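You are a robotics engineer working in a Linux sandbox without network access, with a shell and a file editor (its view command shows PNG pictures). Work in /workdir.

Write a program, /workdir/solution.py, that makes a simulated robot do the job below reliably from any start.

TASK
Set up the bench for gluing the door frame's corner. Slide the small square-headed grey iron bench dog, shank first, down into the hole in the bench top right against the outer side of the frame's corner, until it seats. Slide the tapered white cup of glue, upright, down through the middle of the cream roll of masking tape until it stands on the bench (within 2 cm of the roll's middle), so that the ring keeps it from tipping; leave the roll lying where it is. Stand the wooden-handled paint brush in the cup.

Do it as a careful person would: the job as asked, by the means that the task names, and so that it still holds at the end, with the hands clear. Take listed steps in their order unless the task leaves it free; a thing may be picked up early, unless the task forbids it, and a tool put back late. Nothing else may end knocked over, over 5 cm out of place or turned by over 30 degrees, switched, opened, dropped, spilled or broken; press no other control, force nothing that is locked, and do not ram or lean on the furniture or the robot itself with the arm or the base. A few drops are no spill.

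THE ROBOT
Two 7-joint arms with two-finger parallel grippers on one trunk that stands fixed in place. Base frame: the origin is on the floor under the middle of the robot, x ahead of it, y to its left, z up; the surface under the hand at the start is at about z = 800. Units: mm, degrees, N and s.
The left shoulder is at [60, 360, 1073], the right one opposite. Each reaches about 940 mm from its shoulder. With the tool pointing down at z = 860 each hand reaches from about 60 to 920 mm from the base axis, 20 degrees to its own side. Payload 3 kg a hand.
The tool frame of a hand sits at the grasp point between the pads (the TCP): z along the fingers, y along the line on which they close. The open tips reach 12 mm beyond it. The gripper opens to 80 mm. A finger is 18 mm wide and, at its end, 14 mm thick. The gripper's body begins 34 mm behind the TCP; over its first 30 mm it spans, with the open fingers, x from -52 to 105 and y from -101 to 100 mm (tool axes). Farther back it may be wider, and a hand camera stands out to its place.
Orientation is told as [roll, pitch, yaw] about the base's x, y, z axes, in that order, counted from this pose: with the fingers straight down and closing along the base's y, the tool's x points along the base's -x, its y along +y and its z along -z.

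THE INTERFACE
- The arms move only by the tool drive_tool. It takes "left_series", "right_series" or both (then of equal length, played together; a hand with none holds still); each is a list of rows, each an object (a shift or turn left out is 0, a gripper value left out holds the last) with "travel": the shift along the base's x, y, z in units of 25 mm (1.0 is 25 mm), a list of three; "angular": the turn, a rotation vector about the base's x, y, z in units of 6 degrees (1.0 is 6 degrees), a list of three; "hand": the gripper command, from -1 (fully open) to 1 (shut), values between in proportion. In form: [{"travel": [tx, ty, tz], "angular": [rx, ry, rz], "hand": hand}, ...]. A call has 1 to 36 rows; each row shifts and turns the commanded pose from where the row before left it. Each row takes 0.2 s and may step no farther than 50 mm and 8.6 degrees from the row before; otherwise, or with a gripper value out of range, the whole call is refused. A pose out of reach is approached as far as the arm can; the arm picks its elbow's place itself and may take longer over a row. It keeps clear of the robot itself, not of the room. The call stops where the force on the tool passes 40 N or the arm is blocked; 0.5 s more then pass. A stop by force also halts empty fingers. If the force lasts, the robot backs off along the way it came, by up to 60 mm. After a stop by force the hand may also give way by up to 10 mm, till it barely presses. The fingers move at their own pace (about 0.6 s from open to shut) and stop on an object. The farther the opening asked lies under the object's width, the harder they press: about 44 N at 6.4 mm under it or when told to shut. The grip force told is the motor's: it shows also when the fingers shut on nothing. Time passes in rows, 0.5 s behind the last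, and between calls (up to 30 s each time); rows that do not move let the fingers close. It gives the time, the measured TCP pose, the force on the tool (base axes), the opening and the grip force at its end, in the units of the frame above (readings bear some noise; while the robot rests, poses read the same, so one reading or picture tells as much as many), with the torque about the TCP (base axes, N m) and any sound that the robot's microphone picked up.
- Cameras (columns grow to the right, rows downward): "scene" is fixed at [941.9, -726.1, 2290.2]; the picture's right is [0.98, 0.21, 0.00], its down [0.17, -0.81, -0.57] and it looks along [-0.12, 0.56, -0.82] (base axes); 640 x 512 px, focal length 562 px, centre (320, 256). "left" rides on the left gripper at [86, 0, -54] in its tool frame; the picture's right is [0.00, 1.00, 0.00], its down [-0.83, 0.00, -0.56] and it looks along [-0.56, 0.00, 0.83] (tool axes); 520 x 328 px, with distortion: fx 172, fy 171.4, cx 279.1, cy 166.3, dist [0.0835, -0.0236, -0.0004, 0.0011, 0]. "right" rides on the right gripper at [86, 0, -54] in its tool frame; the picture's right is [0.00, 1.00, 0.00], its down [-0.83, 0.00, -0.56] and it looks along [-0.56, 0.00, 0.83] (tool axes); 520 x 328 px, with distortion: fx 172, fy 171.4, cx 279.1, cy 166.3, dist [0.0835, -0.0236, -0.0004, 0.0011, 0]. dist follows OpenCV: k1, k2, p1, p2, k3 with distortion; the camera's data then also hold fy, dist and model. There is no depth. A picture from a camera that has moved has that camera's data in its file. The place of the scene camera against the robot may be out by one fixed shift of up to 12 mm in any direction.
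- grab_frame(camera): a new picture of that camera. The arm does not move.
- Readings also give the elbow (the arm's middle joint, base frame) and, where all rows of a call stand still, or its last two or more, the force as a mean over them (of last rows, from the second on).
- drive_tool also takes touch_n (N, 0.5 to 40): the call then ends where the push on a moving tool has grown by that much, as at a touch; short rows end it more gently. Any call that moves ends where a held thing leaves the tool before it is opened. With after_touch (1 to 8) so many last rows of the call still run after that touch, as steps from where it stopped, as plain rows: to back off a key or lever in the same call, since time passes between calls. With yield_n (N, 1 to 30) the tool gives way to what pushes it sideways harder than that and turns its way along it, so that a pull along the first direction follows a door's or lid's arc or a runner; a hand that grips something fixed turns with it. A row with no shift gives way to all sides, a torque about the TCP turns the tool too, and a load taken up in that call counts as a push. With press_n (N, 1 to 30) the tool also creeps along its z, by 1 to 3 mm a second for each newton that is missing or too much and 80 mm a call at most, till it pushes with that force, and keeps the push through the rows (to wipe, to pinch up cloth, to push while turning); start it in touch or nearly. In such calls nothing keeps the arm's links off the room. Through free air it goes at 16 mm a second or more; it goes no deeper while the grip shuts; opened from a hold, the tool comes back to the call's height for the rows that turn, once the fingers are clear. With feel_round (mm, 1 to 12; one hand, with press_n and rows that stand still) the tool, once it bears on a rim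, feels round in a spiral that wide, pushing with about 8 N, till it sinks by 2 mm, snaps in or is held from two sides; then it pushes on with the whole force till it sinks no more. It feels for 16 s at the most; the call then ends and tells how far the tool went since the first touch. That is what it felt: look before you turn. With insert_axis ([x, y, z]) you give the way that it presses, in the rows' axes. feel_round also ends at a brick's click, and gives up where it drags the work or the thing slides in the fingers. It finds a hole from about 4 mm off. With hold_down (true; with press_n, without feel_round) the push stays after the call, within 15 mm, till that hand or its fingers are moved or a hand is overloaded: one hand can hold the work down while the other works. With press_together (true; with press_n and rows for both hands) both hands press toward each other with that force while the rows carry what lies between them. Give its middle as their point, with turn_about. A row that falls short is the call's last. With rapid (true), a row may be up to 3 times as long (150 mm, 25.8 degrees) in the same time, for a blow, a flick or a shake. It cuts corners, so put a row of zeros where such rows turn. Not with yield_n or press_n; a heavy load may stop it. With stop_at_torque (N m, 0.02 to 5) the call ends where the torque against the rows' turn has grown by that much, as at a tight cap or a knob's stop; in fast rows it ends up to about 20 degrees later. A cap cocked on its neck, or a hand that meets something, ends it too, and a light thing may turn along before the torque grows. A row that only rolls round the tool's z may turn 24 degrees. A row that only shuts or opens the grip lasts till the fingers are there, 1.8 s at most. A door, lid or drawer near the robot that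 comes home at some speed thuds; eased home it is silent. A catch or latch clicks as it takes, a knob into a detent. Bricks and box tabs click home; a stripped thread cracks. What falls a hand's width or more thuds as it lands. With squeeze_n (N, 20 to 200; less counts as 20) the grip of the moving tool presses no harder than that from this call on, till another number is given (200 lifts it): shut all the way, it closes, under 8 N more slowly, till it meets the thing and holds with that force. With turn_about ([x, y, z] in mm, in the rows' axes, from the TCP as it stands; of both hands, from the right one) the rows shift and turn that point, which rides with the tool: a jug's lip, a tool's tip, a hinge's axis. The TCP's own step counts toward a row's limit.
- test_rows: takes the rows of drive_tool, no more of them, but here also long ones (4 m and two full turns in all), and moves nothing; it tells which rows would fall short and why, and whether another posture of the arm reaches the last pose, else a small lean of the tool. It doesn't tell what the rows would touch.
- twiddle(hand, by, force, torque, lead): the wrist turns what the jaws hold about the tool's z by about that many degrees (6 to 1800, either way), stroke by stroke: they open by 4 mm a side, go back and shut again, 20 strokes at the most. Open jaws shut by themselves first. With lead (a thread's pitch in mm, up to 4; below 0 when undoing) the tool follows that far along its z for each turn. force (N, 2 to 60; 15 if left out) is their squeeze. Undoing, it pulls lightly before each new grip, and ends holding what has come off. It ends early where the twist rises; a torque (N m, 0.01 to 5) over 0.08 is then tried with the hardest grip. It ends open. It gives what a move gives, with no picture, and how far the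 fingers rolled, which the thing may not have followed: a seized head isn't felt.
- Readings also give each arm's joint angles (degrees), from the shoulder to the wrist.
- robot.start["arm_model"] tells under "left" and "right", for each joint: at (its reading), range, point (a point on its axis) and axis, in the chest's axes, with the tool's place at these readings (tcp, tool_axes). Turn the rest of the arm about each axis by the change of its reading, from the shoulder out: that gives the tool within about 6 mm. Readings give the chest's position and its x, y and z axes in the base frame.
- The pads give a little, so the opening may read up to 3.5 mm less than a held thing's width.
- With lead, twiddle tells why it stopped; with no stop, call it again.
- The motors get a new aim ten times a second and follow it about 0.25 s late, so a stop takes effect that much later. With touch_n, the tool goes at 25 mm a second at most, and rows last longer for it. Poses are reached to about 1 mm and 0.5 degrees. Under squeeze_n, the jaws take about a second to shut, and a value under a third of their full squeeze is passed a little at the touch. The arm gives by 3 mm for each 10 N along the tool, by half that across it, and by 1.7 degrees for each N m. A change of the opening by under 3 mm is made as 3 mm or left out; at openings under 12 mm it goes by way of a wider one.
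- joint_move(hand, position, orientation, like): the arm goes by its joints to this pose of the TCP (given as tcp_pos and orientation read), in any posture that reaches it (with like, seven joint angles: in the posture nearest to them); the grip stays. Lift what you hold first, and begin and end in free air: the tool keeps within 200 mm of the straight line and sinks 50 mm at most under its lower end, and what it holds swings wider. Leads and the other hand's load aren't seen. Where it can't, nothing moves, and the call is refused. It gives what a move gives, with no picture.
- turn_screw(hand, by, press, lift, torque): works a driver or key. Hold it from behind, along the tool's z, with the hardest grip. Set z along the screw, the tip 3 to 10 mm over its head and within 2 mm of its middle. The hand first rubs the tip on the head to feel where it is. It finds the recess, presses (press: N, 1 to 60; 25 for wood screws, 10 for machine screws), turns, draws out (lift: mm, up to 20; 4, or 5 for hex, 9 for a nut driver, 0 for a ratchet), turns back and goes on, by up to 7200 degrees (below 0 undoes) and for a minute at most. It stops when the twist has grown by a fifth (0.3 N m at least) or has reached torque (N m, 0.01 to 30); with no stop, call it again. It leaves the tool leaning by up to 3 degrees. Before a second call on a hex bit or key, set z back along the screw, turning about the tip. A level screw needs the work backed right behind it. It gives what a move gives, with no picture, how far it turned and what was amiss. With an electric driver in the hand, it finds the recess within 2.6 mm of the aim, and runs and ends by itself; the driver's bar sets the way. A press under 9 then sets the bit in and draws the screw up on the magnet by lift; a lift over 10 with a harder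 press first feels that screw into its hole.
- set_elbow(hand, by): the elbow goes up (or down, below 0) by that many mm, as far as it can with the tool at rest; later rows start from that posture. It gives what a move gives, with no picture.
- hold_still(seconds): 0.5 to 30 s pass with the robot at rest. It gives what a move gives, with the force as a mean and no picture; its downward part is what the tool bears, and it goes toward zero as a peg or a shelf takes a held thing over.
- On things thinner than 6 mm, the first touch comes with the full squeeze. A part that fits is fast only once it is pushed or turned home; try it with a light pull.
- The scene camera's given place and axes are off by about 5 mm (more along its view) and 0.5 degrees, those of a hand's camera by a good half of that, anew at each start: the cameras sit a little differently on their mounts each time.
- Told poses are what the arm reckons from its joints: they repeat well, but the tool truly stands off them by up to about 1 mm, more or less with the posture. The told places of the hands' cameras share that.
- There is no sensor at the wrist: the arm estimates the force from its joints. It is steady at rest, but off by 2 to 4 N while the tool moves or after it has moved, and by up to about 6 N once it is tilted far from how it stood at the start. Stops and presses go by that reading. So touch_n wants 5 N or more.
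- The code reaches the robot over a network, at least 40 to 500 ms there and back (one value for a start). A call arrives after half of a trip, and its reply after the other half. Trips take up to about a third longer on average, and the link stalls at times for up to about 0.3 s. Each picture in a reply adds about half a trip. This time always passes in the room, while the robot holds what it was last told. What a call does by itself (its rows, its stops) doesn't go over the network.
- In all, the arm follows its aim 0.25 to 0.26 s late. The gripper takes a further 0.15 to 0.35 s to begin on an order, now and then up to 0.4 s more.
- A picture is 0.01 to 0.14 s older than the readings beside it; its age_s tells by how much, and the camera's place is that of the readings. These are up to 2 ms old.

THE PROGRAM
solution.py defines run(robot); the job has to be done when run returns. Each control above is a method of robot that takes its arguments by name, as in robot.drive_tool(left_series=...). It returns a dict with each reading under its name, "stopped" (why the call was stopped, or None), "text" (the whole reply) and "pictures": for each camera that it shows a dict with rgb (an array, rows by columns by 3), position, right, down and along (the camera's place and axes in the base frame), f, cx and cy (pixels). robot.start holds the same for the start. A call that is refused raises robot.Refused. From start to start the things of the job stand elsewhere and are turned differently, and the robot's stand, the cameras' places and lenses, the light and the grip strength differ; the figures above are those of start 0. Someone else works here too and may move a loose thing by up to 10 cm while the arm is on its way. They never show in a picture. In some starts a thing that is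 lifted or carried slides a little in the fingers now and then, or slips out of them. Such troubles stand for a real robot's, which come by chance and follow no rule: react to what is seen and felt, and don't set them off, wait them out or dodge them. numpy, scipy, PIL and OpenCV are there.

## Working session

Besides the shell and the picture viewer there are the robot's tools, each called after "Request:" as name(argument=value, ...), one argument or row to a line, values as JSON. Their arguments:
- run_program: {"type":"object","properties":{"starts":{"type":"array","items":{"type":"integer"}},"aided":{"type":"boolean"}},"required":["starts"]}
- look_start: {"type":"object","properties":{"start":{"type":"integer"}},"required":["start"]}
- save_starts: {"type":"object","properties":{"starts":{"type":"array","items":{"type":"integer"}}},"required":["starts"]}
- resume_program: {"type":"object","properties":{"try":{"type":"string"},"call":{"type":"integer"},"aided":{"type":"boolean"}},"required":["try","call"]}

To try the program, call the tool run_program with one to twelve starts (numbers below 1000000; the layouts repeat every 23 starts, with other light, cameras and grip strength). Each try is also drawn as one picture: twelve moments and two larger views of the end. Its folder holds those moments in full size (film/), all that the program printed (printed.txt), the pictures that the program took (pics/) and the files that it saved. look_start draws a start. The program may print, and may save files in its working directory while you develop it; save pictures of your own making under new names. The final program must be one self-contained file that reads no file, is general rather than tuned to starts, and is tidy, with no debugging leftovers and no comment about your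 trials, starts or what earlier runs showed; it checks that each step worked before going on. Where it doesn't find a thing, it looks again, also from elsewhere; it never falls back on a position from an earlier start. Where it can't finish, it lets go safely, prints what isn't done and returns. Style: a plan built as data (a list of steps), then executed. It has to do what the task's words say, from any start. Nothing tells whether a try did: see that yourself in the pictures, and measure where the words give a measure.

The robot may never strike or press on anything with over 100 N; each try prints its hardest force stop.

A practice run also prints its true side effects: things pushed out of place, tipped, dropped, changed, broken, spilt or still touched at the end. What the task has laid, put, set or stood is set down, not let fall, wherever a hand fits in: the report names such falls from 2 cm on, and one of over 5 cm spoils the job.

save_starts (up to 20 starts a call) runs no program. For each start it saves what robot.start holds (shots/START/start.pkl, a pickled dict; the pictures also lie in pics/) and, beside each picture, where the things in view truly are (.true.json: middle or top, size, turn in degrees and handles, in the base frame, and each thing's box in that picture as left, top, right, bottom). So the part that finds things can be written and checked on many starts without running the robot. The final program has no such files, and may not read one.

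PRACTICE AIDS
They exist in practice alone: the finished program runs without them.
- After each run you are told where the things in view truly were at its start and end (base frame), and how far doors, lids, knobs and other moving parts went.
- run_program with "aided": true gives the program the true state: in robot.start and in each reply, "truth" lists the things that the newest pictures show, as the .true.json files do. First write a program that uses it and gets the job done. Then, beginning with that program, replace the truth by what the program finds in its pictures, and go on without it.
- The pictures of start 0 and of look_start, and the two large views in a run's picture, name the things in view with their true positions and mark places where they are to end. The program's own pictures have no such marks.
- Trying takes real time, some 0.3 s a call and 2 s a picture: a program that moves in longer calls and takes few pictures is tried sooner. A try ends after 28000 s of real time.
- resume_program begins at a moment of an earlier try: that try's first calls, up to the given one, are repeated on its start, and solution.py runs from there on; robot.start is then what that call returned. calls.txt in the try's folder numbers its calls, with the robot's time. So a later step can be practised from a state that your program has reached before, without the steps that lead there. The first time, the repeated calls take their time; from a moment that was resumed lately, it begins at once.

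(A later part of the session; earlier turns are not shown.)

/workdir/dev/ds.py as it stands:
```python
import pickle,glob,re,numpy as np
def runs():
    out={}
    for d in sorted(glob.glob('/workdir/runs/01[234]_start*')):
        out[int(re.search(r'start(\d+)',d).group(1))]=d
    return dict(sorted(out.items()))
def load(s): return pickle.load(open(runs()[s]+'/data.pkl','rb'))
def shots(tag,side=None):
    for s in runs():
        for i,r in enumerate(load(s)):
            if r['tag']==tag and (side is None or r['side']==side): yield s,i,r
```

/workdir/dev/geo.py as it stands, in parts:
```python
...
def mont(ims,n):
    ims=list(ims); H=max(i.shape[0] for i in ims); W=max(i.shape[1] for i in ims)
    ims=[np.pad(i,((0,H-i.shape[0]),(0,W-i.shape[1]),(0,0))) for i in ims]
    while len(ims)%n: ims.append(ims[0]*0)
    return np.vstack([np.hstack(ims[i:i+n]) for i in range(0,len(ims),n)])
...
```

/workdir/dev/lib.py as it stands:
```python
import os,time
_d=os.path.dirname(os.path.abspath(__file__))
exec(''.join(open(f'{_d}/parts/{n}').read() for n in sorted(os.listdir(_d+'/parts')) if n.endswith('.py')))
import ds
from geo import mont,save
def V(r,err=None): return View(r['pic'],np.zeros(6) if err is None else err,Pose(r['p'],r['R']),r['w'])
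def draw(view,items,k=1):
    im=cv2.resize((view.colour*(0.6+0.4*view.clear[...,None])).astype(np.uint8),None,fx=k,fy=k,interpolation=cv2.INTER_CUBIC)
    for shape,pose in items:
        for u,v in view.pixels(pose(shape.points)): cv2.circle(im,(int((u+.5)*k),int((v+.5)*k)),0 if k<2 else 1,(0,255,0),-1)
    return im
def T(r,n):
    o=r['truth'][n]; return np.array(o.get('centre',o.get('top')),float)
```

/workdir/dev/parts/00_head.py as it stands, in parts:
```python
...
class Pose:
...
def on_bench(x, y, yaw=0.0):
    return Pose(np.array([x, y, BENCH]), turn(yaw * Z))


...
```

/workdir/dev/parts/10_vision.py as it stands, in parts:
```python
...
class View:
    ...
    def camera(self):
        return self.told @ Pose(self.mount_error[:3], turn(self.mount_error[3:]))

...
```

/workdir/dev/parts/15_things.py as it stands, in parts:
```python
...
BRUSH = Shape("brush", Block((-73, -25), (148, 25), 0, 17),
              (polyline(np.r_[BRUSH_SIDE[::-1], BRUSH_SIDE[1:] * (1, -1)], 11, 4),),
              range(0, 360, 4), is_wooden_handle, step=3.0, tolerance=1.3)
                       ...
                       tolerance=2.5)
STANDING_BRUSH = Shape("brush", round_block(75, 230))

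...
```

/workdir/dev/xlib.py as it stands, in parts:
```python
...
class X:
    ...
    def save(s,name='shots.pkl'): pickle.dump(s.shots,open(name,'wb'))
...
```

Request:
run_program(
  starts=[26,27,28,29,31,32],
  aided=true,
)

```text
start 26: the program ran to its end; ended at 316 s after 204 calls; force stops 0; side effects: none; picture: runs/016_start26/film.png
truly, at the start (base frame, mm): iron bench dog middle [462.0, -401.0, 837.0], turned 8.0 degrees; dog hole top [598.0, -80.0, 760.0], turned -90.0 degrees; glue cup middle [403.0, 257.0, 838.0], turned -177.0 degrees; bench end top [1080.0, 550.0, 800.0], turned -90.0 degrees; paint brush middle [272.0, 397.0, 808.0], turned 107.0 degrees; tape measure middle [537.0, -440.0, 833.0], turned -90.0 degrees
truly, at the end (base frame, mm): iron bench dog middle [598.0, -81.0, 797.0], turned -1.0 degrees; dog hole top [598.0, -80.0, 760.0], turned -90.0 degrees; glue cup middle [778.0, 392.0, 838.0], turned 178.0 degrees; bench end top [1080.0, 550.0, 800.0], turned -90.0 degrees; paint brush middle [770.0, 423.0, 908.0], turned -76.0 degrees; packing block middle [450.0, 700.0, 820.0], turned -90.0 degrees; packing block middle [300.0, 700.0, 820.0], turned -90.0 degrees; tape measure middle [537.0, -440.0, 833.0], turned -90.0 degrees
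[24] cal right CORNER [597.9 -80.6] yaw 0 sup 0.93 err [-0.1 -0.6] [-3.5 -0.5 -0.6  0.1 -0.   0. ]
[47] cal left CORNER [598.5 -79.8] yaw 0 sup 0.99 err [0.5 0.2] [-1.5 -2.1 -2.6 -0.   0.1  0.1]
[75] survey CORNER[ 958. -485.]0.93; tape measure[ 537. -443.]1.00/3; ROLL[774. 392.]1.00/1; CUP[402. 258.]0.92/2; POT[891. 523.]0.77/3; BRUSH[280. 393.]0.72/9; DOG[ 462. -402.]1.00/1
[104] confirm DOG [ 462.  -401.1] yaw 9 sup 0.92 err [-0.  -0.1] #13
[104] plan right grip 0 yaw 9 swing -9 tip 0.0 to [597.9 -80.6 760. ] q [ -2.   4.  -3. 148.  -4.  41. -10.] 0.1s
[115] picked w 28.1 f 24 sup 1.00 held err [ 1.1 -0.1 -0.4] tilt 0 #15
[122] carried held err [1.5 0.5 0.2] tilt 0 [ 10.  27.  18. 109.  -3.  57.  30.]
[142] dog_is_seated True #17
[154] confirm ROLL [773.9 391.2] yaw -0 sup 0.77 err [-0.1  0.2] #19
[163] confirm CUP [404.7 256.9] yaw 0 sup 0.92 err [ 1.7 -0.1] #21
[163] plan left grip 4 yaw 30 swing 0 tip 0.0 to [773.9 391.2 800. ] q [ 11.   0.  11. 155. -10.  32.  60.] 0.4s
[177] picked w 3.9 f 24 sup 0.98 held err [-1.3  0.5 -0.6] tilt 1 #23
[183] carried held err [-0.9 -0.1 -0.8] tilt 1 [ -3.  45.   7.  74. -13.  66.  38.]
[184] regarded held err [-0.4 -0.5  1.5] tilt 1 #24
[190] lowered dz 1.9 [-2.   0.6  2.3] held err [-0.4 -1.   1.4] tilt 1
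[198] cup_stands True #26
[207] confirm BRUSH [273.1 392.8] yaw 107 sup 0.91 err [ 1.1 -4.2] #28
[207] plan None 1.4s
[207] plan right grip 2 yaw 107 swing 0 tip 0 to [440.  324.4 800. ] q [ 52.  55.  25.  81. -22.  41. -26.] 4.2s
[232] picked w 24.1 f 24 sup 0.91 held err [ 0.9 -7.   0.5] tilt 0 #30
[236] carried held err [ 0.6 -6.8 -0.2] tilt 0 [ 39.  61.  33.  67. -26.  53. -37.]
[241] lowered dz -0.1 [-0.7 -0.8  2.8] held err [ 0.2 -7.3  0.5] tilt 0
[244] brush_stands False #30
[259] confirm BRUSH [431.1 364.2] yaw 107 sup 0.98 err [ 1.1 -3.8] #32
[259] plan left grip 0 yaw 107 swing 0 tip 90 to [776.5 392.2 807. ] q [  4.   9.   2. 153. -32.  28. -38.] 0.1s
[274] picked w 23.2 f 24 sup 0.88 held err [ 0.7 -2.6  0.5] tilt 0 #34
[281] carried held err [-0.2  0.7  2. ] tilt 90 [ -26.   35.   10.   87.   72.   79. -121.]
[282] regarded held err [-1.7  4.8 -2.2] tilt 90 #35
[291] lowered dz -5.4 [0.5 6.4 4.4] held err [-2.   4.2 -1.9] tilt 93
[310] brush_stands True #37
Done: the dog is seated, the cup stands in the roll and the brush in the cup.
iron bench dog [598.0, -81.0, 797.0] tilt 0; glue cup [778.0, 392.0, 838.0] tilt 0; paint brush [770.0, 423.0, 908.0] tilt 111;

start 27: the program ran to its end; ended at 297 s after 173 calls; force stops 0; side effects: none; picture: runs/016_start27/film.png
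truly, at the start (base frame, mm): iron bench dog middle [581.0, -384.0, 837.0], turned 48.0 degrees; dog hole top [598.0, -130.0, 760.0], turned -90.0 degrees; glue cup middle [503.0, -155.0, 838.0], turned -84.0 degrees; bench end top [1080.0, 500.0, 800.0], turned -90.0 degrees; paint brush middle [311.0, 230.0, 808.0], turned -151.0 degrees; masking tape middle [661.0, 336.0, 812.0], turned -90.0 degrees; tape measure middle [537.0, -490.0, 833.0], turned -90.0 degrees; brush water pot middle [890.0, 470.0, 847.0], turned -90.0 degrees
truly, at the end (base frame, mm): iron bench dog middle [598.0, -131.0, 797.0], turned 90.0 degrees; dog hole top [598.0, -130.0, 760.0], turned -90.0 degrees; glue cup middle [663.0, 336.0, 838.0], turned -86.0 degrees; bench end top [1080.0, 500.0, 800.0], turned -90.0 degrees; paint brush middle [635.0, 320.0, 907.0], turned 30.0 degrees; packing block middle [450.0, 650.0, 820.0], turned -90.0 degrees; packing block middle [300.0, 650.0, 820.0], turned -90.0 degrees; tape measure middle [537.0, -490.0, 833.0], turned -90.0 degrees
[28] cal right CORNER [ 598.3 -130.6] yaw -0 sup 0.95 err [ 0.3 -0.6] [-2.4  1.2 -6.1 -0.1  0.1  0.1]
[55] cal left CORNER [ 597.3 -129.4] yaw 0 sup 0.99 err [-0.7  0.6] [-3.1 -0.7  1.9  0.   0.1  0.2]
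[88] survey CORNER[ 955. -538.]0.95; tape measure[ 536. -491.]1.00/1; ROLL[661. 336.]0.99/1; CUP[ 505. -153.]0.94/3; POT[892. 471.]0.86/2; BRUSH[314. 231.]0.96/3; DOG[ 580. -385.]0.94/1
[116] confirm DOG [ 581.3 -384.5] yaw -42 sup 0.90 err [ 0.3 -0.5] #13
[116] plan right grip 0 yaw -42 swing 42 tip 0.0 to [ 598.3 -130.6  760. ] q [ -2.  18.  -2. 126.  11.  46.  29.] 0.1s
[130] picked w 27.9 f 35 sup 0.97 held err [ 0.4  0.4 -0.4] tilt 0 #15
[134] carried held err [0.8 0.1 0.3] tilt 0 [ 12.  23.  11. 114.   1.  55.  23.]
[156] dog_is_seated True #17
[169] confirm ROLL [660.3 335.8] yaw 0 sup 0.69 err [-0.7 -0.2] #19
[181] confirm CUP [ 503.8 -154.5] yaw 0 sup 0.94 err [0.8 0.5] #21
[181] plan left grip 0 yaw 0 swing 0 tip 0.0 to [660.3 335.8 800. ] q [ 28.  33.  19. 109.  -8.  34.  50.] 0.2s
[193] picked w 4.3 f 35 sup 0.98 held err [-0.  -0.2 -0.6] tilt 1 #23
[200] carried held err [-0.2 -1.1 -0.8] tilt 1 [ -0.  21.  -2. 116.  13.  45. -12.]
[201] regarded held err [-0.8 -0.2  1.7] tilt 1 #24
[208] lowered dz 1.8 [-1.  -1.1  1.3] held err [-0.7 -0.2  1.5] tilt 1
[216] cup_stands True #26
[226] confirm BRUSH [314.8 232.3] yaw -151 sup 0.92 err [3.8 2.3] #28
[226] plan right grip 2 yaw -151 swing 0 tip 90 to [662.5 336.  807. ] q [  42.   49.   26.   88.  -17.   56. -136.] 1.4s
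[250] picked w 24.1 f 35 sup 0.93 held err [5.  2.9 0.5] tilt 1 #30
[257] carried held err [-0.1  0.6  5.7] tilt 90 [  50.   58.   -3.   50. -109.   20.  -64.]
[259] regarded held err [-2.6 -1.5  7. ] tilt 90 #31
[268] lowered dz 2.8 [ 1.8 -1.6  1.2] held err [-2.4 -1.8  6.4] tilt 93
[292] brush_stands True #33
Done: the dog is seated, the cup stands in the roll and the brush in the cup.
iron bench dog [598.0, -131.0, 797.0] tilt 0; glue cup [663.0, 336.0, 838.0] tilt 0; paint brush [635.0, 320.0, 907.0] tilt 112;

start 28: the program ran to its end; ended at 386 s after 242 calls; force stops 0; side effects: none; picture: runs/016_start28/film.png
truly, at the start (base frame, mm): iron bench dog middle [462.0, -296.0, 837.0], turned -126.0 degrees; dog hole top [598.0, -130.0, 760.0], turned -90.0 degrees; glue cup middle [450.0, -89.0, 838.0], turned -15.0 degrees; bench end top [1080.0, 500.0, 800.0], turned -90.0 degrees; paint brush middle [462.0, 348.0, 808.0], turned 137.0 degrees; tape measure middle [537.0, -490.0, 833.0], turned -90.0 degrees; masking tape middle [662.0, 223.0, 812.0], turned -90.0 degrees
truly, at the end (base frame, mm): iron bench dog middle [598.0, -130.0, 797.0], turned -90.0 degrees; dog hole top [598.0, -130.0, 760.0], turned -90.0 degrees; glue cup middle [665.0, 222.0, 838.0], turned -13.0 degrees; bench end top [1080.0, 500.0, 800.0], turned -90.0 degrees; paint brush middle [645.0, 247.0, 907.0], turned -52.0 degrees; packing block middle [450.0, 650.0, 820.0], turned -90.0 degrees; packing block middle [300.0, 650.0, 820.0], turned -90.0 degrees; tape measure middle [537.0, -490.0, 833.0], turned -90.0 degrees
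[28] cal right CORNER [ 598.3 -129.7] yaw -0 sup 0.98 err [0.3 0.3] [-2.3 -0.8 -5.2  0.1 -0.1 -0.1]
[54] cal left CORNER [ 598.4 -129.8] yaw 0 sup 0.99 err [0.4 0.2] [ 2.2  0.2 -2.4 -0.1  0.  -0. ]
[87] survey CORNER[ 956. -536.]0.98; tape measure[ 536. -490.]1.00/1; ROLL[663. 224.]0.99/2; CUP[451. -91.]0.90/2; POT[892. 473.]0.83/4; BRUSH[465. 346.]1.00/4; DOG[ 462. -296.]1.00/0
[117] confirm DOG [ 462.2 -295.8] yaw -36 sup 1.00 err [0.2 0.2] #13
[117] plan right grip 0 yaw -36 swing 36 tip 0.0 to [ 598.3 -129.7  760. ] q [  4.   3.   4. 149.  13.  38.  32.] 0.1s
[130] picked w 27.7 f 32 sup 1.00 held err [ 0.5 -0.1 -0.4] tilt 0 #15
[134] carried held err [ 1.2  0.1 -0. ] tilt 0 [ 10.  23.  14. 114.  -1.  54.  24.]
[156] dog_is_seated True #17
[170] confirm ROLL [661.9 223.3] yaw -0 sup 0.83 err [-0.1  0.3] #19
[181] confirm CUP [451.9 -88.4] yaw 0 sup 0.94 err [1.9 0.6] #21
[181] plan left grip 0 yaw 0 swing 0 tip 0.0 to [661.9 223.3 800. ] q [ 25.  22.  21. 128.  -4.  26.  47.] 0.2s
[192] picked w 4.6 f 32 sup 1.00 held err [ 1.1  0.8 -0.7] tilt 1 #23
[199] carried held err [ 0.1  1.6 -0.9] tilt 1 [  2.  22.   7. 115.   8.  43.   2.]
[200] regarded held err [-0.9  1.6  1.9] tilt 1 #24
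[207] lowered dz 2.1 [ 0.6  1.8 -0.4] held err [-0.7  1.4  1.6] tilt 1
[216] cup_stands True #26
[225] confirm BRUSH [464.8 345.8] yaw 138 sup 0.97 err [ 2.8 -2.2] #28
[225] plan left grip 0 yaw 138 swing 0 tip 90 to [664.1 222.2 807. ] q [  5.  16.   2. 141. -16.  37. -22.] 0.1s
[241] picked w 23.2 f 32 sup 0.91 held err [ 1.6 -1.7  0.5] tilt 0 #30
[249] carried held err [-0.8  0.7  2. ] tilt 90 [   4.    4.    2.  131.  124.   42. -143.]
[250] regarded held err [-3.3  3.6 -2.3] tilt 90 #31
[260] lowered dz -5.8 [2.7 4.6 1.9] held err [-2.5  2.9 -2.3] tilt 92
[280] brush_stands False #33
[288] confirm None #35
[373] confirm None #48
stand the brush in the cup: the brush is nowhere to be seen
[381] brush_stands True #50
Done: the dog is seated, the cup stands in the roll and the brush in the cup.
iron bench dog [598.0, -130.0, 797.0] tilt 0; glue cup [665.0, 222.0, 838.0] tilt 0; paint brush [645.0, 247.0, 907.0] tilt 112;

start 29: the program ran to its end; ended at 536 s after 328 calls; force stops 0; side effects: none; picture: runs/016_start29/film.png
truly, at the start (base frame, mm): iron bench dog middle [616.0, -268.0, 837.0], turned -56.0 degrees; dog hole top [648.0, -30.0, 760.0], turned -90.0 degrees; glue cup middle [332.0, 148.0, 838.0], turned 161.0 degrees; bench end top [1130.0, 600.0, 800.0], turned -90.0 degrees; paint brush middle [544.0, 430.0, 808.0], turned 109.0 degrees; tape measure middle [587.0, -390.0, 833.0], turned -90.0 degrees
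truly, at the end (base frame, mm): iron bench dog middle [647.0, -32.0, 797.0], turned -90.0 degrees; glue cup middle [332.0, 148.0, 838.0], turned 161.0 degrees; bench end top [1130.0, 600.0, 800.0], turned -90.0 degrees; paint brush middle [544.0, 430.0, 808.0], turned 109.0 degrees; packing block middle [350.0, 750.0, 820.0], turned -90.0 degrees; packing block middle [500.0, 750.0, 820.0], turned -90.0 degrees; tape measure middle [587.0, -390.0, 833.0], turned -90.0 degrees
rip 7 yaw 180 swing 120 tip 0.0 to [958.7 262.3 800. ] q [  11.    3.   12.  150.   22.   60. -176.] 1.0s
stand the cup in the tape roll: the cup is not between the fingers
[246] cup_stands False #29
[263] confirm ROLL [958.8 262.3] yaw 0 sup 0.87 err [-0.2  0.3] #31
[274] confirm CUP [333.3 148.3] yaw -0 sup 0.93 err [1.3 0.3] #33
[274] plan left grip 7 yaw 180 swing 120 tip 0.0 to [958.8 262.3 800. ] q [  11.    3.   12.  150.   22.   60. -176.] 2.4s
stand the cup in the tape roll: the cup is not between the fingers
[293] cup_stands False #35
[310] confirm ROLL [958.9 262.3] yaw 0 sup 0.84 err [-0.1  0.3] #37
[321] confirm CUP [333.4 148.1] yaw -0 sup 0.90 err [1.4 0.1] #39
[321] plan left grip 7 yaw 180 swing 120 tip 0.0 to [958.9 262.3 800. ] q [  11.    3.   12.  150.   22.   60. -176.] 0.9s
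stand the cup in the tape roll: the cup is not between the fingers
[339] cup_stands False #41
[357] confirm ROLL [958.3 262.2] yaw 0 sup 0.96 err [-0.7  0.2] #43
[368] confirm CUP [333.3 148.1] yaw -0 sup 0.92 err [1.3 0.1] #45
[368] plan left grip 7 yaw 180 swing 120 tip 0.0 to [958.3 262.2 800. ] q [  11.    3.   12.  150.   22.   60. -176.] 2.9s
stand the cup in the tape roll: the cup is not between the fingers
[388] cup_stands False #47
[407] confirm ROLL [959.  262.3] yaw 0 sup 0.80 err [0.  0.3] #49
[417] confirm CUP [333.3 148.4] yaw 0 sup 0.90 err [1.3 0.4] #51
[417] plan left grip 7 yaw -180 swing 120 tip 0.0 to [959.  262.3 800. ] q [  11.    3.   12.  150.   22.   60. -176.] 1.5s
stand the cup in the tape roll: the cup is not between the fingers
[435] cup_stands False #53
[453] confirm ROLL [958.9 262.3] yaw 0 sup 0.81 err [-0.1  0.3] #55
[464] confirm CUP [333.3 148.2] yaw 0 sup 0.96 err [1.3 0.2] #57
[464] plan left grip 7 yaw -180 swing 120 tip 0.0 to [958.9 262.3 800. ] q [  11.    3.   12.  150.   22.   60. -176.] 0.9s
stand the cup in the tape roll: the cup is not between the fingers
[481] cup_stands False #59
[499] confirm ROLL [958.7 262.3] yaw 0 sup 0.88 err [-0.3  0.3] #61
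[510] confirm CUP [333.4 148.1] yaw -0 sup 0.93 err [1.4 0.1] #63
[510] plan left grip 7 yaw 180 swing 120 tip 0.0 to [958.7 262.3 800. ] q [  11.    3.   12.  150.   22.   60. -176.] 0.9s
stand the cup in the tape roll: the cup is not between the fingers
[528] cup_stands False #65
Not done: stand the cup in the tape roll; stand the brush in the cup.
iron bench dog [647.0, -32.0, 797.0] tilt 0; glue cup [332.0, 148.0, 838.0] tilt 0; paint brush [544.0, 430.0, 808.0] tilt 0;

start 31: the program ran to its end; ended at 321 s after 173 calls; force stops 0; side effects: none; picture: runs/016_start31/film.png
truly, at the start (base frame, mm): iron bench dog middle [523.0, -331.0, 837.0], turned -92.0 degrees; dog hole top [598.0, -130.0, 760.0], turned -90.0 degrees; glue cup middle [503.0, -119.0, 838.0], turned 127.0 degrees; bench end top [1080.0, 500.0, 800.0], turned -90.0 degrees; paint brush middle [478.0, 99.0, 808.0], turned 131.0 degrees; tape measure middle [537.0, -490.0, 833.0], turned -90.0 degrees
truly, at the end (base frame, mm): iron bench dog middle [597.0, -131.0, 797.0], turned -90.0 degrees; dog hole top [598.0, -130.0, 760.0], turned -90.0 degrees; glue cup middle [830.0, 325.0, 838.0], turned 122.0 degrees; bench end top [1080.0, 500.0, 800.0], turned -90.0 degrees; paint brush middle [808.0, 348.0, 907.0], turned -45.0 degrees; packing block middle [450.0, 650.0, 820.0], turned -90.0 degrees; packing block middle [300.0, 650.0, 820.0], turned -90.0 degrees; tape measure middle [537.0, -490.0, 833.0], turned -90.0 degrees
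[31] cal right CORNER [ 598.2 -130.2] yaw -0 sup 0.90 err [ 0.2 -0.2] [-0.7  1.1 -6.2 -0.1  0.2 -0. ]
[61] cal left CORNER [ 598.  -129.7] yaw 0 sup 0.93 err [-0.   0.3] [ 1.1 -0.3 -4.5  0.1 -0.  -0. ]
[98] survey CORNER[ 955. -537.]0.90; tape measure[ 536. -492.]1.00/2; ROLL[829. 326.]1.00/1; CUP[ 504. -120.]0.92/1; POT[892. 472.]0.79/3; BRUSH[481.  97.]1.00/4; DOG[ 524. -330.]1.00/2
[127] confirm DOG [ 523.6 -331.1] yaw -2 sup 1.00 err [ 0.6 -0.1] #13
[127] plan right grip 0 yaw -2 swing 2 tip 0.0 to [ 598.2 -130.2  760. ] q [  2.  12.   1. 136.   1.  45.   4.] 0.1s
[143] picked w 28.0 f 40 sup 1.00 held err [ 1.2 -0.  -0.5] tilt 0 #15
[147] carried held err [0.7 0.4 0. ] tilt 1 [ 13.  23.  10. 114.   1.  55.  22.]
[171] dog_is_seated True #17
[189] confirm ROLL [828.5 325.2] yaw -0 sup 0.67 err [-0.5  0.2] #19
[202] confirm CUP [ 504.4 -118.5] yaw 0 sup 0.92 err [1.4 0.5] #21
[202] plan left grip 4 yaw 0 swing 0 tip 0.0 to [828.5 325.2 800. ] q [ 35.  42.  18.  89. -20.  58.  62.] 0.2s
[216] picked w 3.6 f 41 sup 0.98 held err [-1.4  0.9 -0.6] tilt 1 #23
[223] carried held err [-1.  -0.  -0.1] tilt 1 [  1.  53.  11.  60. -18.  68.  14.]
[224] regarded held err [-1.2 -0.3  1.8] tilt 1 #24
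[232] lowered dz 2.2 [0.  0.1 0.4] held err [-1.1 -0.3  1.8] tilt 1
[241] cup_stands True #26
[253] confirm BRUSH [480.   96.7] yaw 131 sup 0.95 err [ 2.  -2.3] #28
[253] plan left grip 0 yaw 131 swing 0 tip 90 to [830.2 325.6 807. ] q [ 20.  29.  15. 119. -14.  49.  -4.] 0.1s
[272] picked w 22.7 f 41 sup 0.84 held err [ 1.  -1.5  0.4] tilt 0 #30
[279] carried held err [-0.  -0.1  1.8] tilt 90 [ -10.   30.    6.   96.   97.   51. -124.]
[280] regarded held err [-2.9  3.  -2.1] tilt 90 #31
[291] lowered dz -5.6 [0.7 1.7 1. ] held err [-3.1  3.9 -2.1] tilt 93
[314] brush_stands True #33
Done: the dog is seated, the cup stands in the roll and the brush in the cup.
iron bench dog [597.0, -131.0, 797.0] tilt 0; glue cup [830.0, 325.0, 838.0] tilt 0; paint brush [808.0, 348.0, 907.0] tilt 112;

start 32: the program ran to its end; ended at 322 s after 194 calls; force stops 0; side effects: none; picture: runs/016_start32/film.png
truly, at the start (base frame, mm): iron bench dog middle [546.0, -104.0, 837.0], turned -49.0 degrees; glue cup middle [717.0, 348.0, 838.0], turned 46.0 degrees; bench end top [1130.0, 600.0, 800.0], turned -90.0 degrees; paint brush middle [583.0, 146.0, 808.0], turned -76.0 degrees
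truly, at the end (base frame, mm): iron bench dog middle [647.0, -29.0, 797.0], turned -90.0 degrees; glue cup middle [849.0, 450.0, 838.0], turned 50.0 degrees; bench end top [1130.0, 600.0, 800.0], turned -90.0 degrees; paint brush middle [838.0, 420.0, 908.0], turned 71.0 degrees; packing block middle [350.0, 750.0, 820.0], turned -90.0 degrees; packing block middle [500.0, 750.0, 820.0], turned -90.0 degrees; tape measure middle [587.0, -390.0, 833.0], turned -90.0 degrees
[27] cal right CORNER [648.6 -30. ] yaw 0 sup 0.94 err [ 0.6 -0. ] [-1.6  2.2 -4.2  0.2 -0.1 -0.1]
[54] cal left CORNER [647.3 -30.7] yaw -0 sup 0.99 err [-0.7 -0.7] [-1.   0.3 -0.7  0.2 -0.2 -0.2]
[84] survey CORNER[1007. -436.]0.94; tape measure[ 586. -395.]1.00/5; ROLL[845. 447.]0.98/2; CUP[718. 348.]0.92/1; POT[944. 572.]0.83/4; BRUSH[582. 151.]1.00/5; DOG[ 546. -104.]1.00/1
[113] confirm DOG [ 546.5 -103.8] yaw 41 sup 1.00 err [0.5 0.2] #13
[113] plan right grip 0 yaw 41 swing -41 tip 0.0 to [648.6 -30.  760. ] q [ 16.  23.  13. 118. -10.  51.  -6.] 0.1s
[130] picked w 28.0 f 23 sup 1.00 held err [0.6 0.5 0.5] tilt 0 #15
[134] carried held err [ 0.9  0.3 -0.2] tilt 0 [33. 37. -6. 90. 10. 64. 23.]
[160] dog_is_seated True #17
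[177] confirm ROLL [842.6 447.4] yaw -0 sup 0.79 err [-0.4 -0.6] #19
[187] confirm CUP [717.9 347.2] yaw -0 sup 0.95 err [ 0.9 -0.8] #21
[187] plan left grip 4 yaw -0 swing 0 tip 0.0 to [842.6 447.4 800. ] q [  5.  35.   0. 101. -11.  46.  14.] 0.3s
[200] picked w 4.5 f 23 sup 1.00 held err [-0.6 -0.4 -0.6] tilt 1 #23
[204] carried held err [ 0.  -0.9 -1.2] tilt 1 [ 0. 56. -4. 55. -5. 69.  0.]
[205] regarded held err [-0.9 -1.8  1.6] tilt 1 #24
[212] lowered dz 2.3 [ 0.9 -0.1  2.6] held err [-1.2 -1.1  1.8] tilt 1
[221] cup_stands True #26
[233] confirm BRUSH [581.6 149.9] yaw -76 sup 0.88 err [-1.4  3.9] #28
[233] plan left grip 2 yaw -76 swing -30 tip 90 to [845.2 449.  807. ] q [  6.  24.  11. 132.  12.  20. -71.] 1.0s
stand the brush in the cup: the brush has moved
[245] brush_stands False #29
[256] confirm BRUSH [503.3 208.6] yaw -84 sup 0.75 err [-0.7  4.6] #31
[256] plan left grip 2 yaw -84 swing -30 tip 90 to [845.2 449.  807. ] q [  4.  15.  11. 147.  24.  16. -93.] 1.0s
[275] picked w 24.2 f 23 sup 0.90 held err [-1.1  6.6  0.5] tilt 0 #33
[282] carried held err [-0.2 -0.9  7.8] tilt 90 [ 37.  50. -47.  83. -61.  49. -64.]
[283] regarded held err [-2.7 -2.1  7. ] tilt 90 #34
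[292] lowered dz 4.0 [-0.9  0.8  2.3] held err [-2.4 -2.3  7.5] tilt 92
[317] brush_stands True #36
Done: the dog is seated, the cup stands in the roll and the brush in the cup.
iron bench dog [647.0, -29.0, 797.0] tilt 0; glue cup [849.0, 450.0, 838.0] tilt 0; paint brush [838.0, 420.0, 908.0] tilt 111;
```

```bash
cd /workdir/dev; cat > t11.py <<'E'
from lib import *
import pickle,sys
# usage: t11.py run i j k ... draws the believed things
D=pickle.load(open(f'../runs/{sys.argv[1]}/data.pkl','rb')); ims=[]
for i in map(int,sys.argv[2:]):
    r=D[i]; v=V(r,r['err'])
    items=[(globals()[k],Pose(p,R)) for k,p,R in r['things'].values() if k in globals() and k not in('CORNER','STANDING_BRUSH')]
    im=draw(v,items); cv2.putText(im,str(i),(5,20),0,0.6,(255,255,0),2); ims.append(im); print(i,r['tag'],r['p'].round(),v.camera.p.round())
save('a.png',mont(ims,3))
E
python3 t11.py 016_start29 30 31 32 33 34 35; head -22 ../runs/016_start29/printed.txt | cut -c1-200
```

```text
30 find/confirm/look_at [887. 207. 934.] [782. 209. 939.]
31 find/confirm/look_at [886. 318. 934.] [781. 319. 939.]
32 find/confirm/look_at [328.  93. 972.] [ 239.   94. 1028.]
33 find/confirm/look_at [362. 204. 968.] [ 289.  206. 1045.]
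34 carry_out/stand_cup/pick_up [333. 184. 916.] [438. 182. 911.]
35 carry_out/stand_cup/pick_up [331. 183. 862.] [435. 182. 857.]
[26] cal right CORNER [648.  -31.2] yaw 0 sup 0.97 err [-0.  -1.2] [-0.6  0.2 -3.8  0.1  0.2  0. ]
[50] cal left CORNER [647.8 -30. ] yaw -0 sup 0.99 err [-0.2  0. ] [ 1.  -1.1 -2.9 -0.   0.2  0.1]
[80] survey CORNER[1009. -434.]0.97; tape measure[ 584. -393.]1.00/4; ROLL[960. 261.]1.00/1; CUP[331. 146.]0.94/2; POT[943. 571.]1.00/3; BRUSH[546. 427.]1.00/4; DOG[ 618. -270.]1.00/3
[108] confirm DOG [ 615.6 -268.3] yaw 34 sup 0.83 err [-0.4 -0.3] #13
[108] plan right grip 0 yaw 34 swing -34 tip 0.0 to [648.  -31.2 760. ] q [  7.  25.   4. 115.  -8.  51. -18.] 0.1s
[122] picked w 27.9 f 42 sup 1.00 held err [-0.2  0.7 -0.4] tilt 0 #15
[126] carried held err [0.8 0.7 0.1] tilt 0 [20. 36. 11. 92. -1. 63. 28.]
[147] dog_is_seated True #17
[167] confirm ROLL [958.7 262.3] yaw 0 sup 0.80 err [-0.3  0.3] #19
[177] confirm CUP [333.5 148.1] yaw 0 sup 0.93 err [1.5 0.1] #21
[177] plan left grip 7 yaw -180 swing 120 tip 0.0 to [958.7 262.3 800. ] q [  11.    3.   12.  150.   22.   60. -176.] 5.3s
stand the cup in the tape roll: the cup is not between the fingers
[199] cup_stands False #23
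[218] confirm ROLL [958.7 262.3] yaw 0 sup 0.83 err [-0.3  0.3] #25
[228] confirm CUP [333.4 148.1] yaw -0 sup 0.92 err [1.4 0.1] #27
[228] plan left grip 7 yaw 180 swing 120 tip 0.0 to [958.7 262.3 800. ] q [  11.    3.   12.  150.   22.   60. -176.] 1.0s
stand the cup in the tape roll: the cup is not between the fingers
[246] cup_stands False #29
[263] confirm ROLL [958.8 262.3] yaw 0 sup 0.87 err [-0.2  0.3] #31
[274] confirm CUP [333.3 148.3] yaw -0 sup 0.93 err [1.3 0.3] #33
[274] plan left grip 7 yaw 180 swing 120 tip 0.0 to [958.8 262.3 800. ] q [  11.    3.   12.  150.   22.   60. -176.] 2.4s
stand the cup in the tape roll: the cup is not between the fingers
```

View /workdir/dev/a.png

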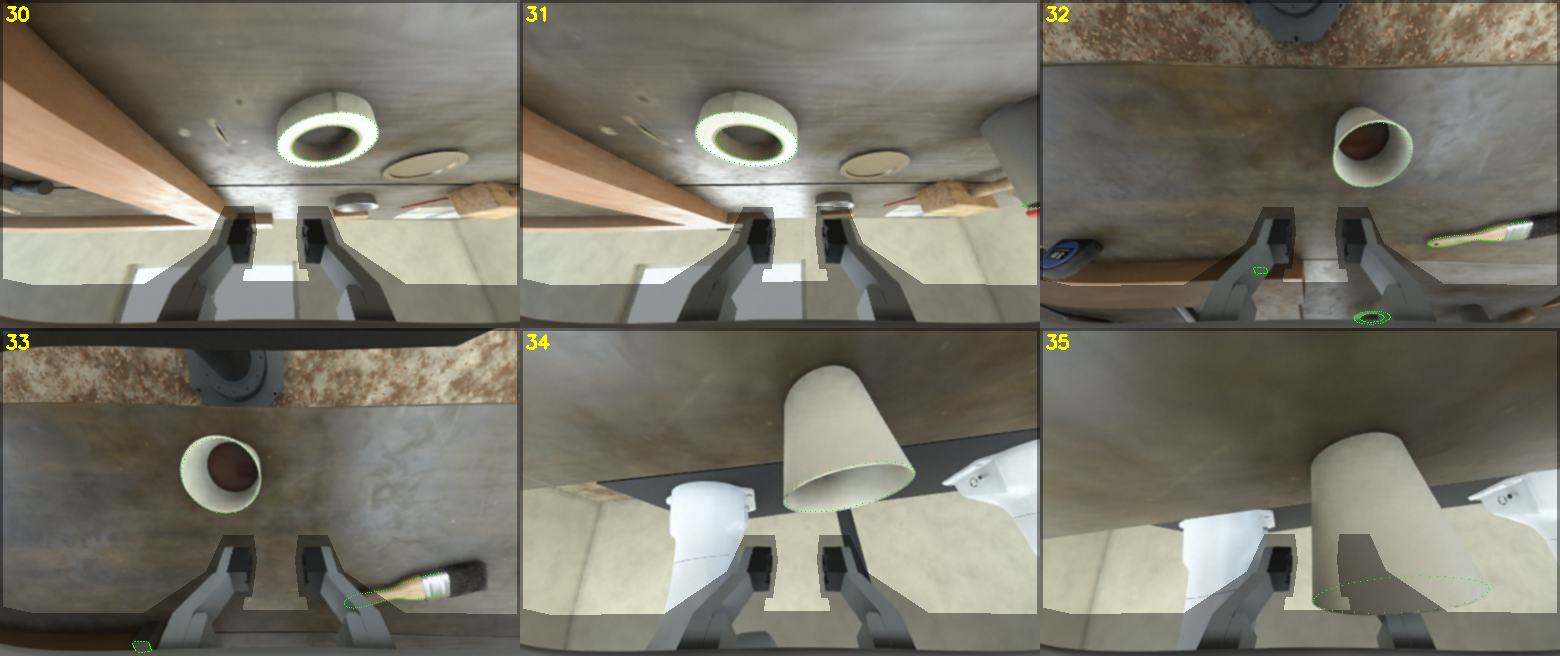

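```bash
cd /workdir/dev; cat > t12.py <<'E'
from lib import *
import pickle,sys
ims=[]
for run,idx in (('016_start28',(29,30,31)),('016_start27',(29,30,31)),('016_start31',(29,30,31))):
    D=pickle.load(open(f'../runs/{run}/data.pkl','rb'))
    for i in idx:
        r=D[i]; v=V(r,r['err']); o=r['truth']['paint brush']
        items=[(BRUSH,on_bench(*o['centre'][:2],o['yaw'])@Pose(-39*X,np.eye(3)))] if o['tilt']==0 else []
        ims.append(draw(v,items))
save('a.png',mont(ims,3))
E
python3 t12.py
```

```text
(no output)
```

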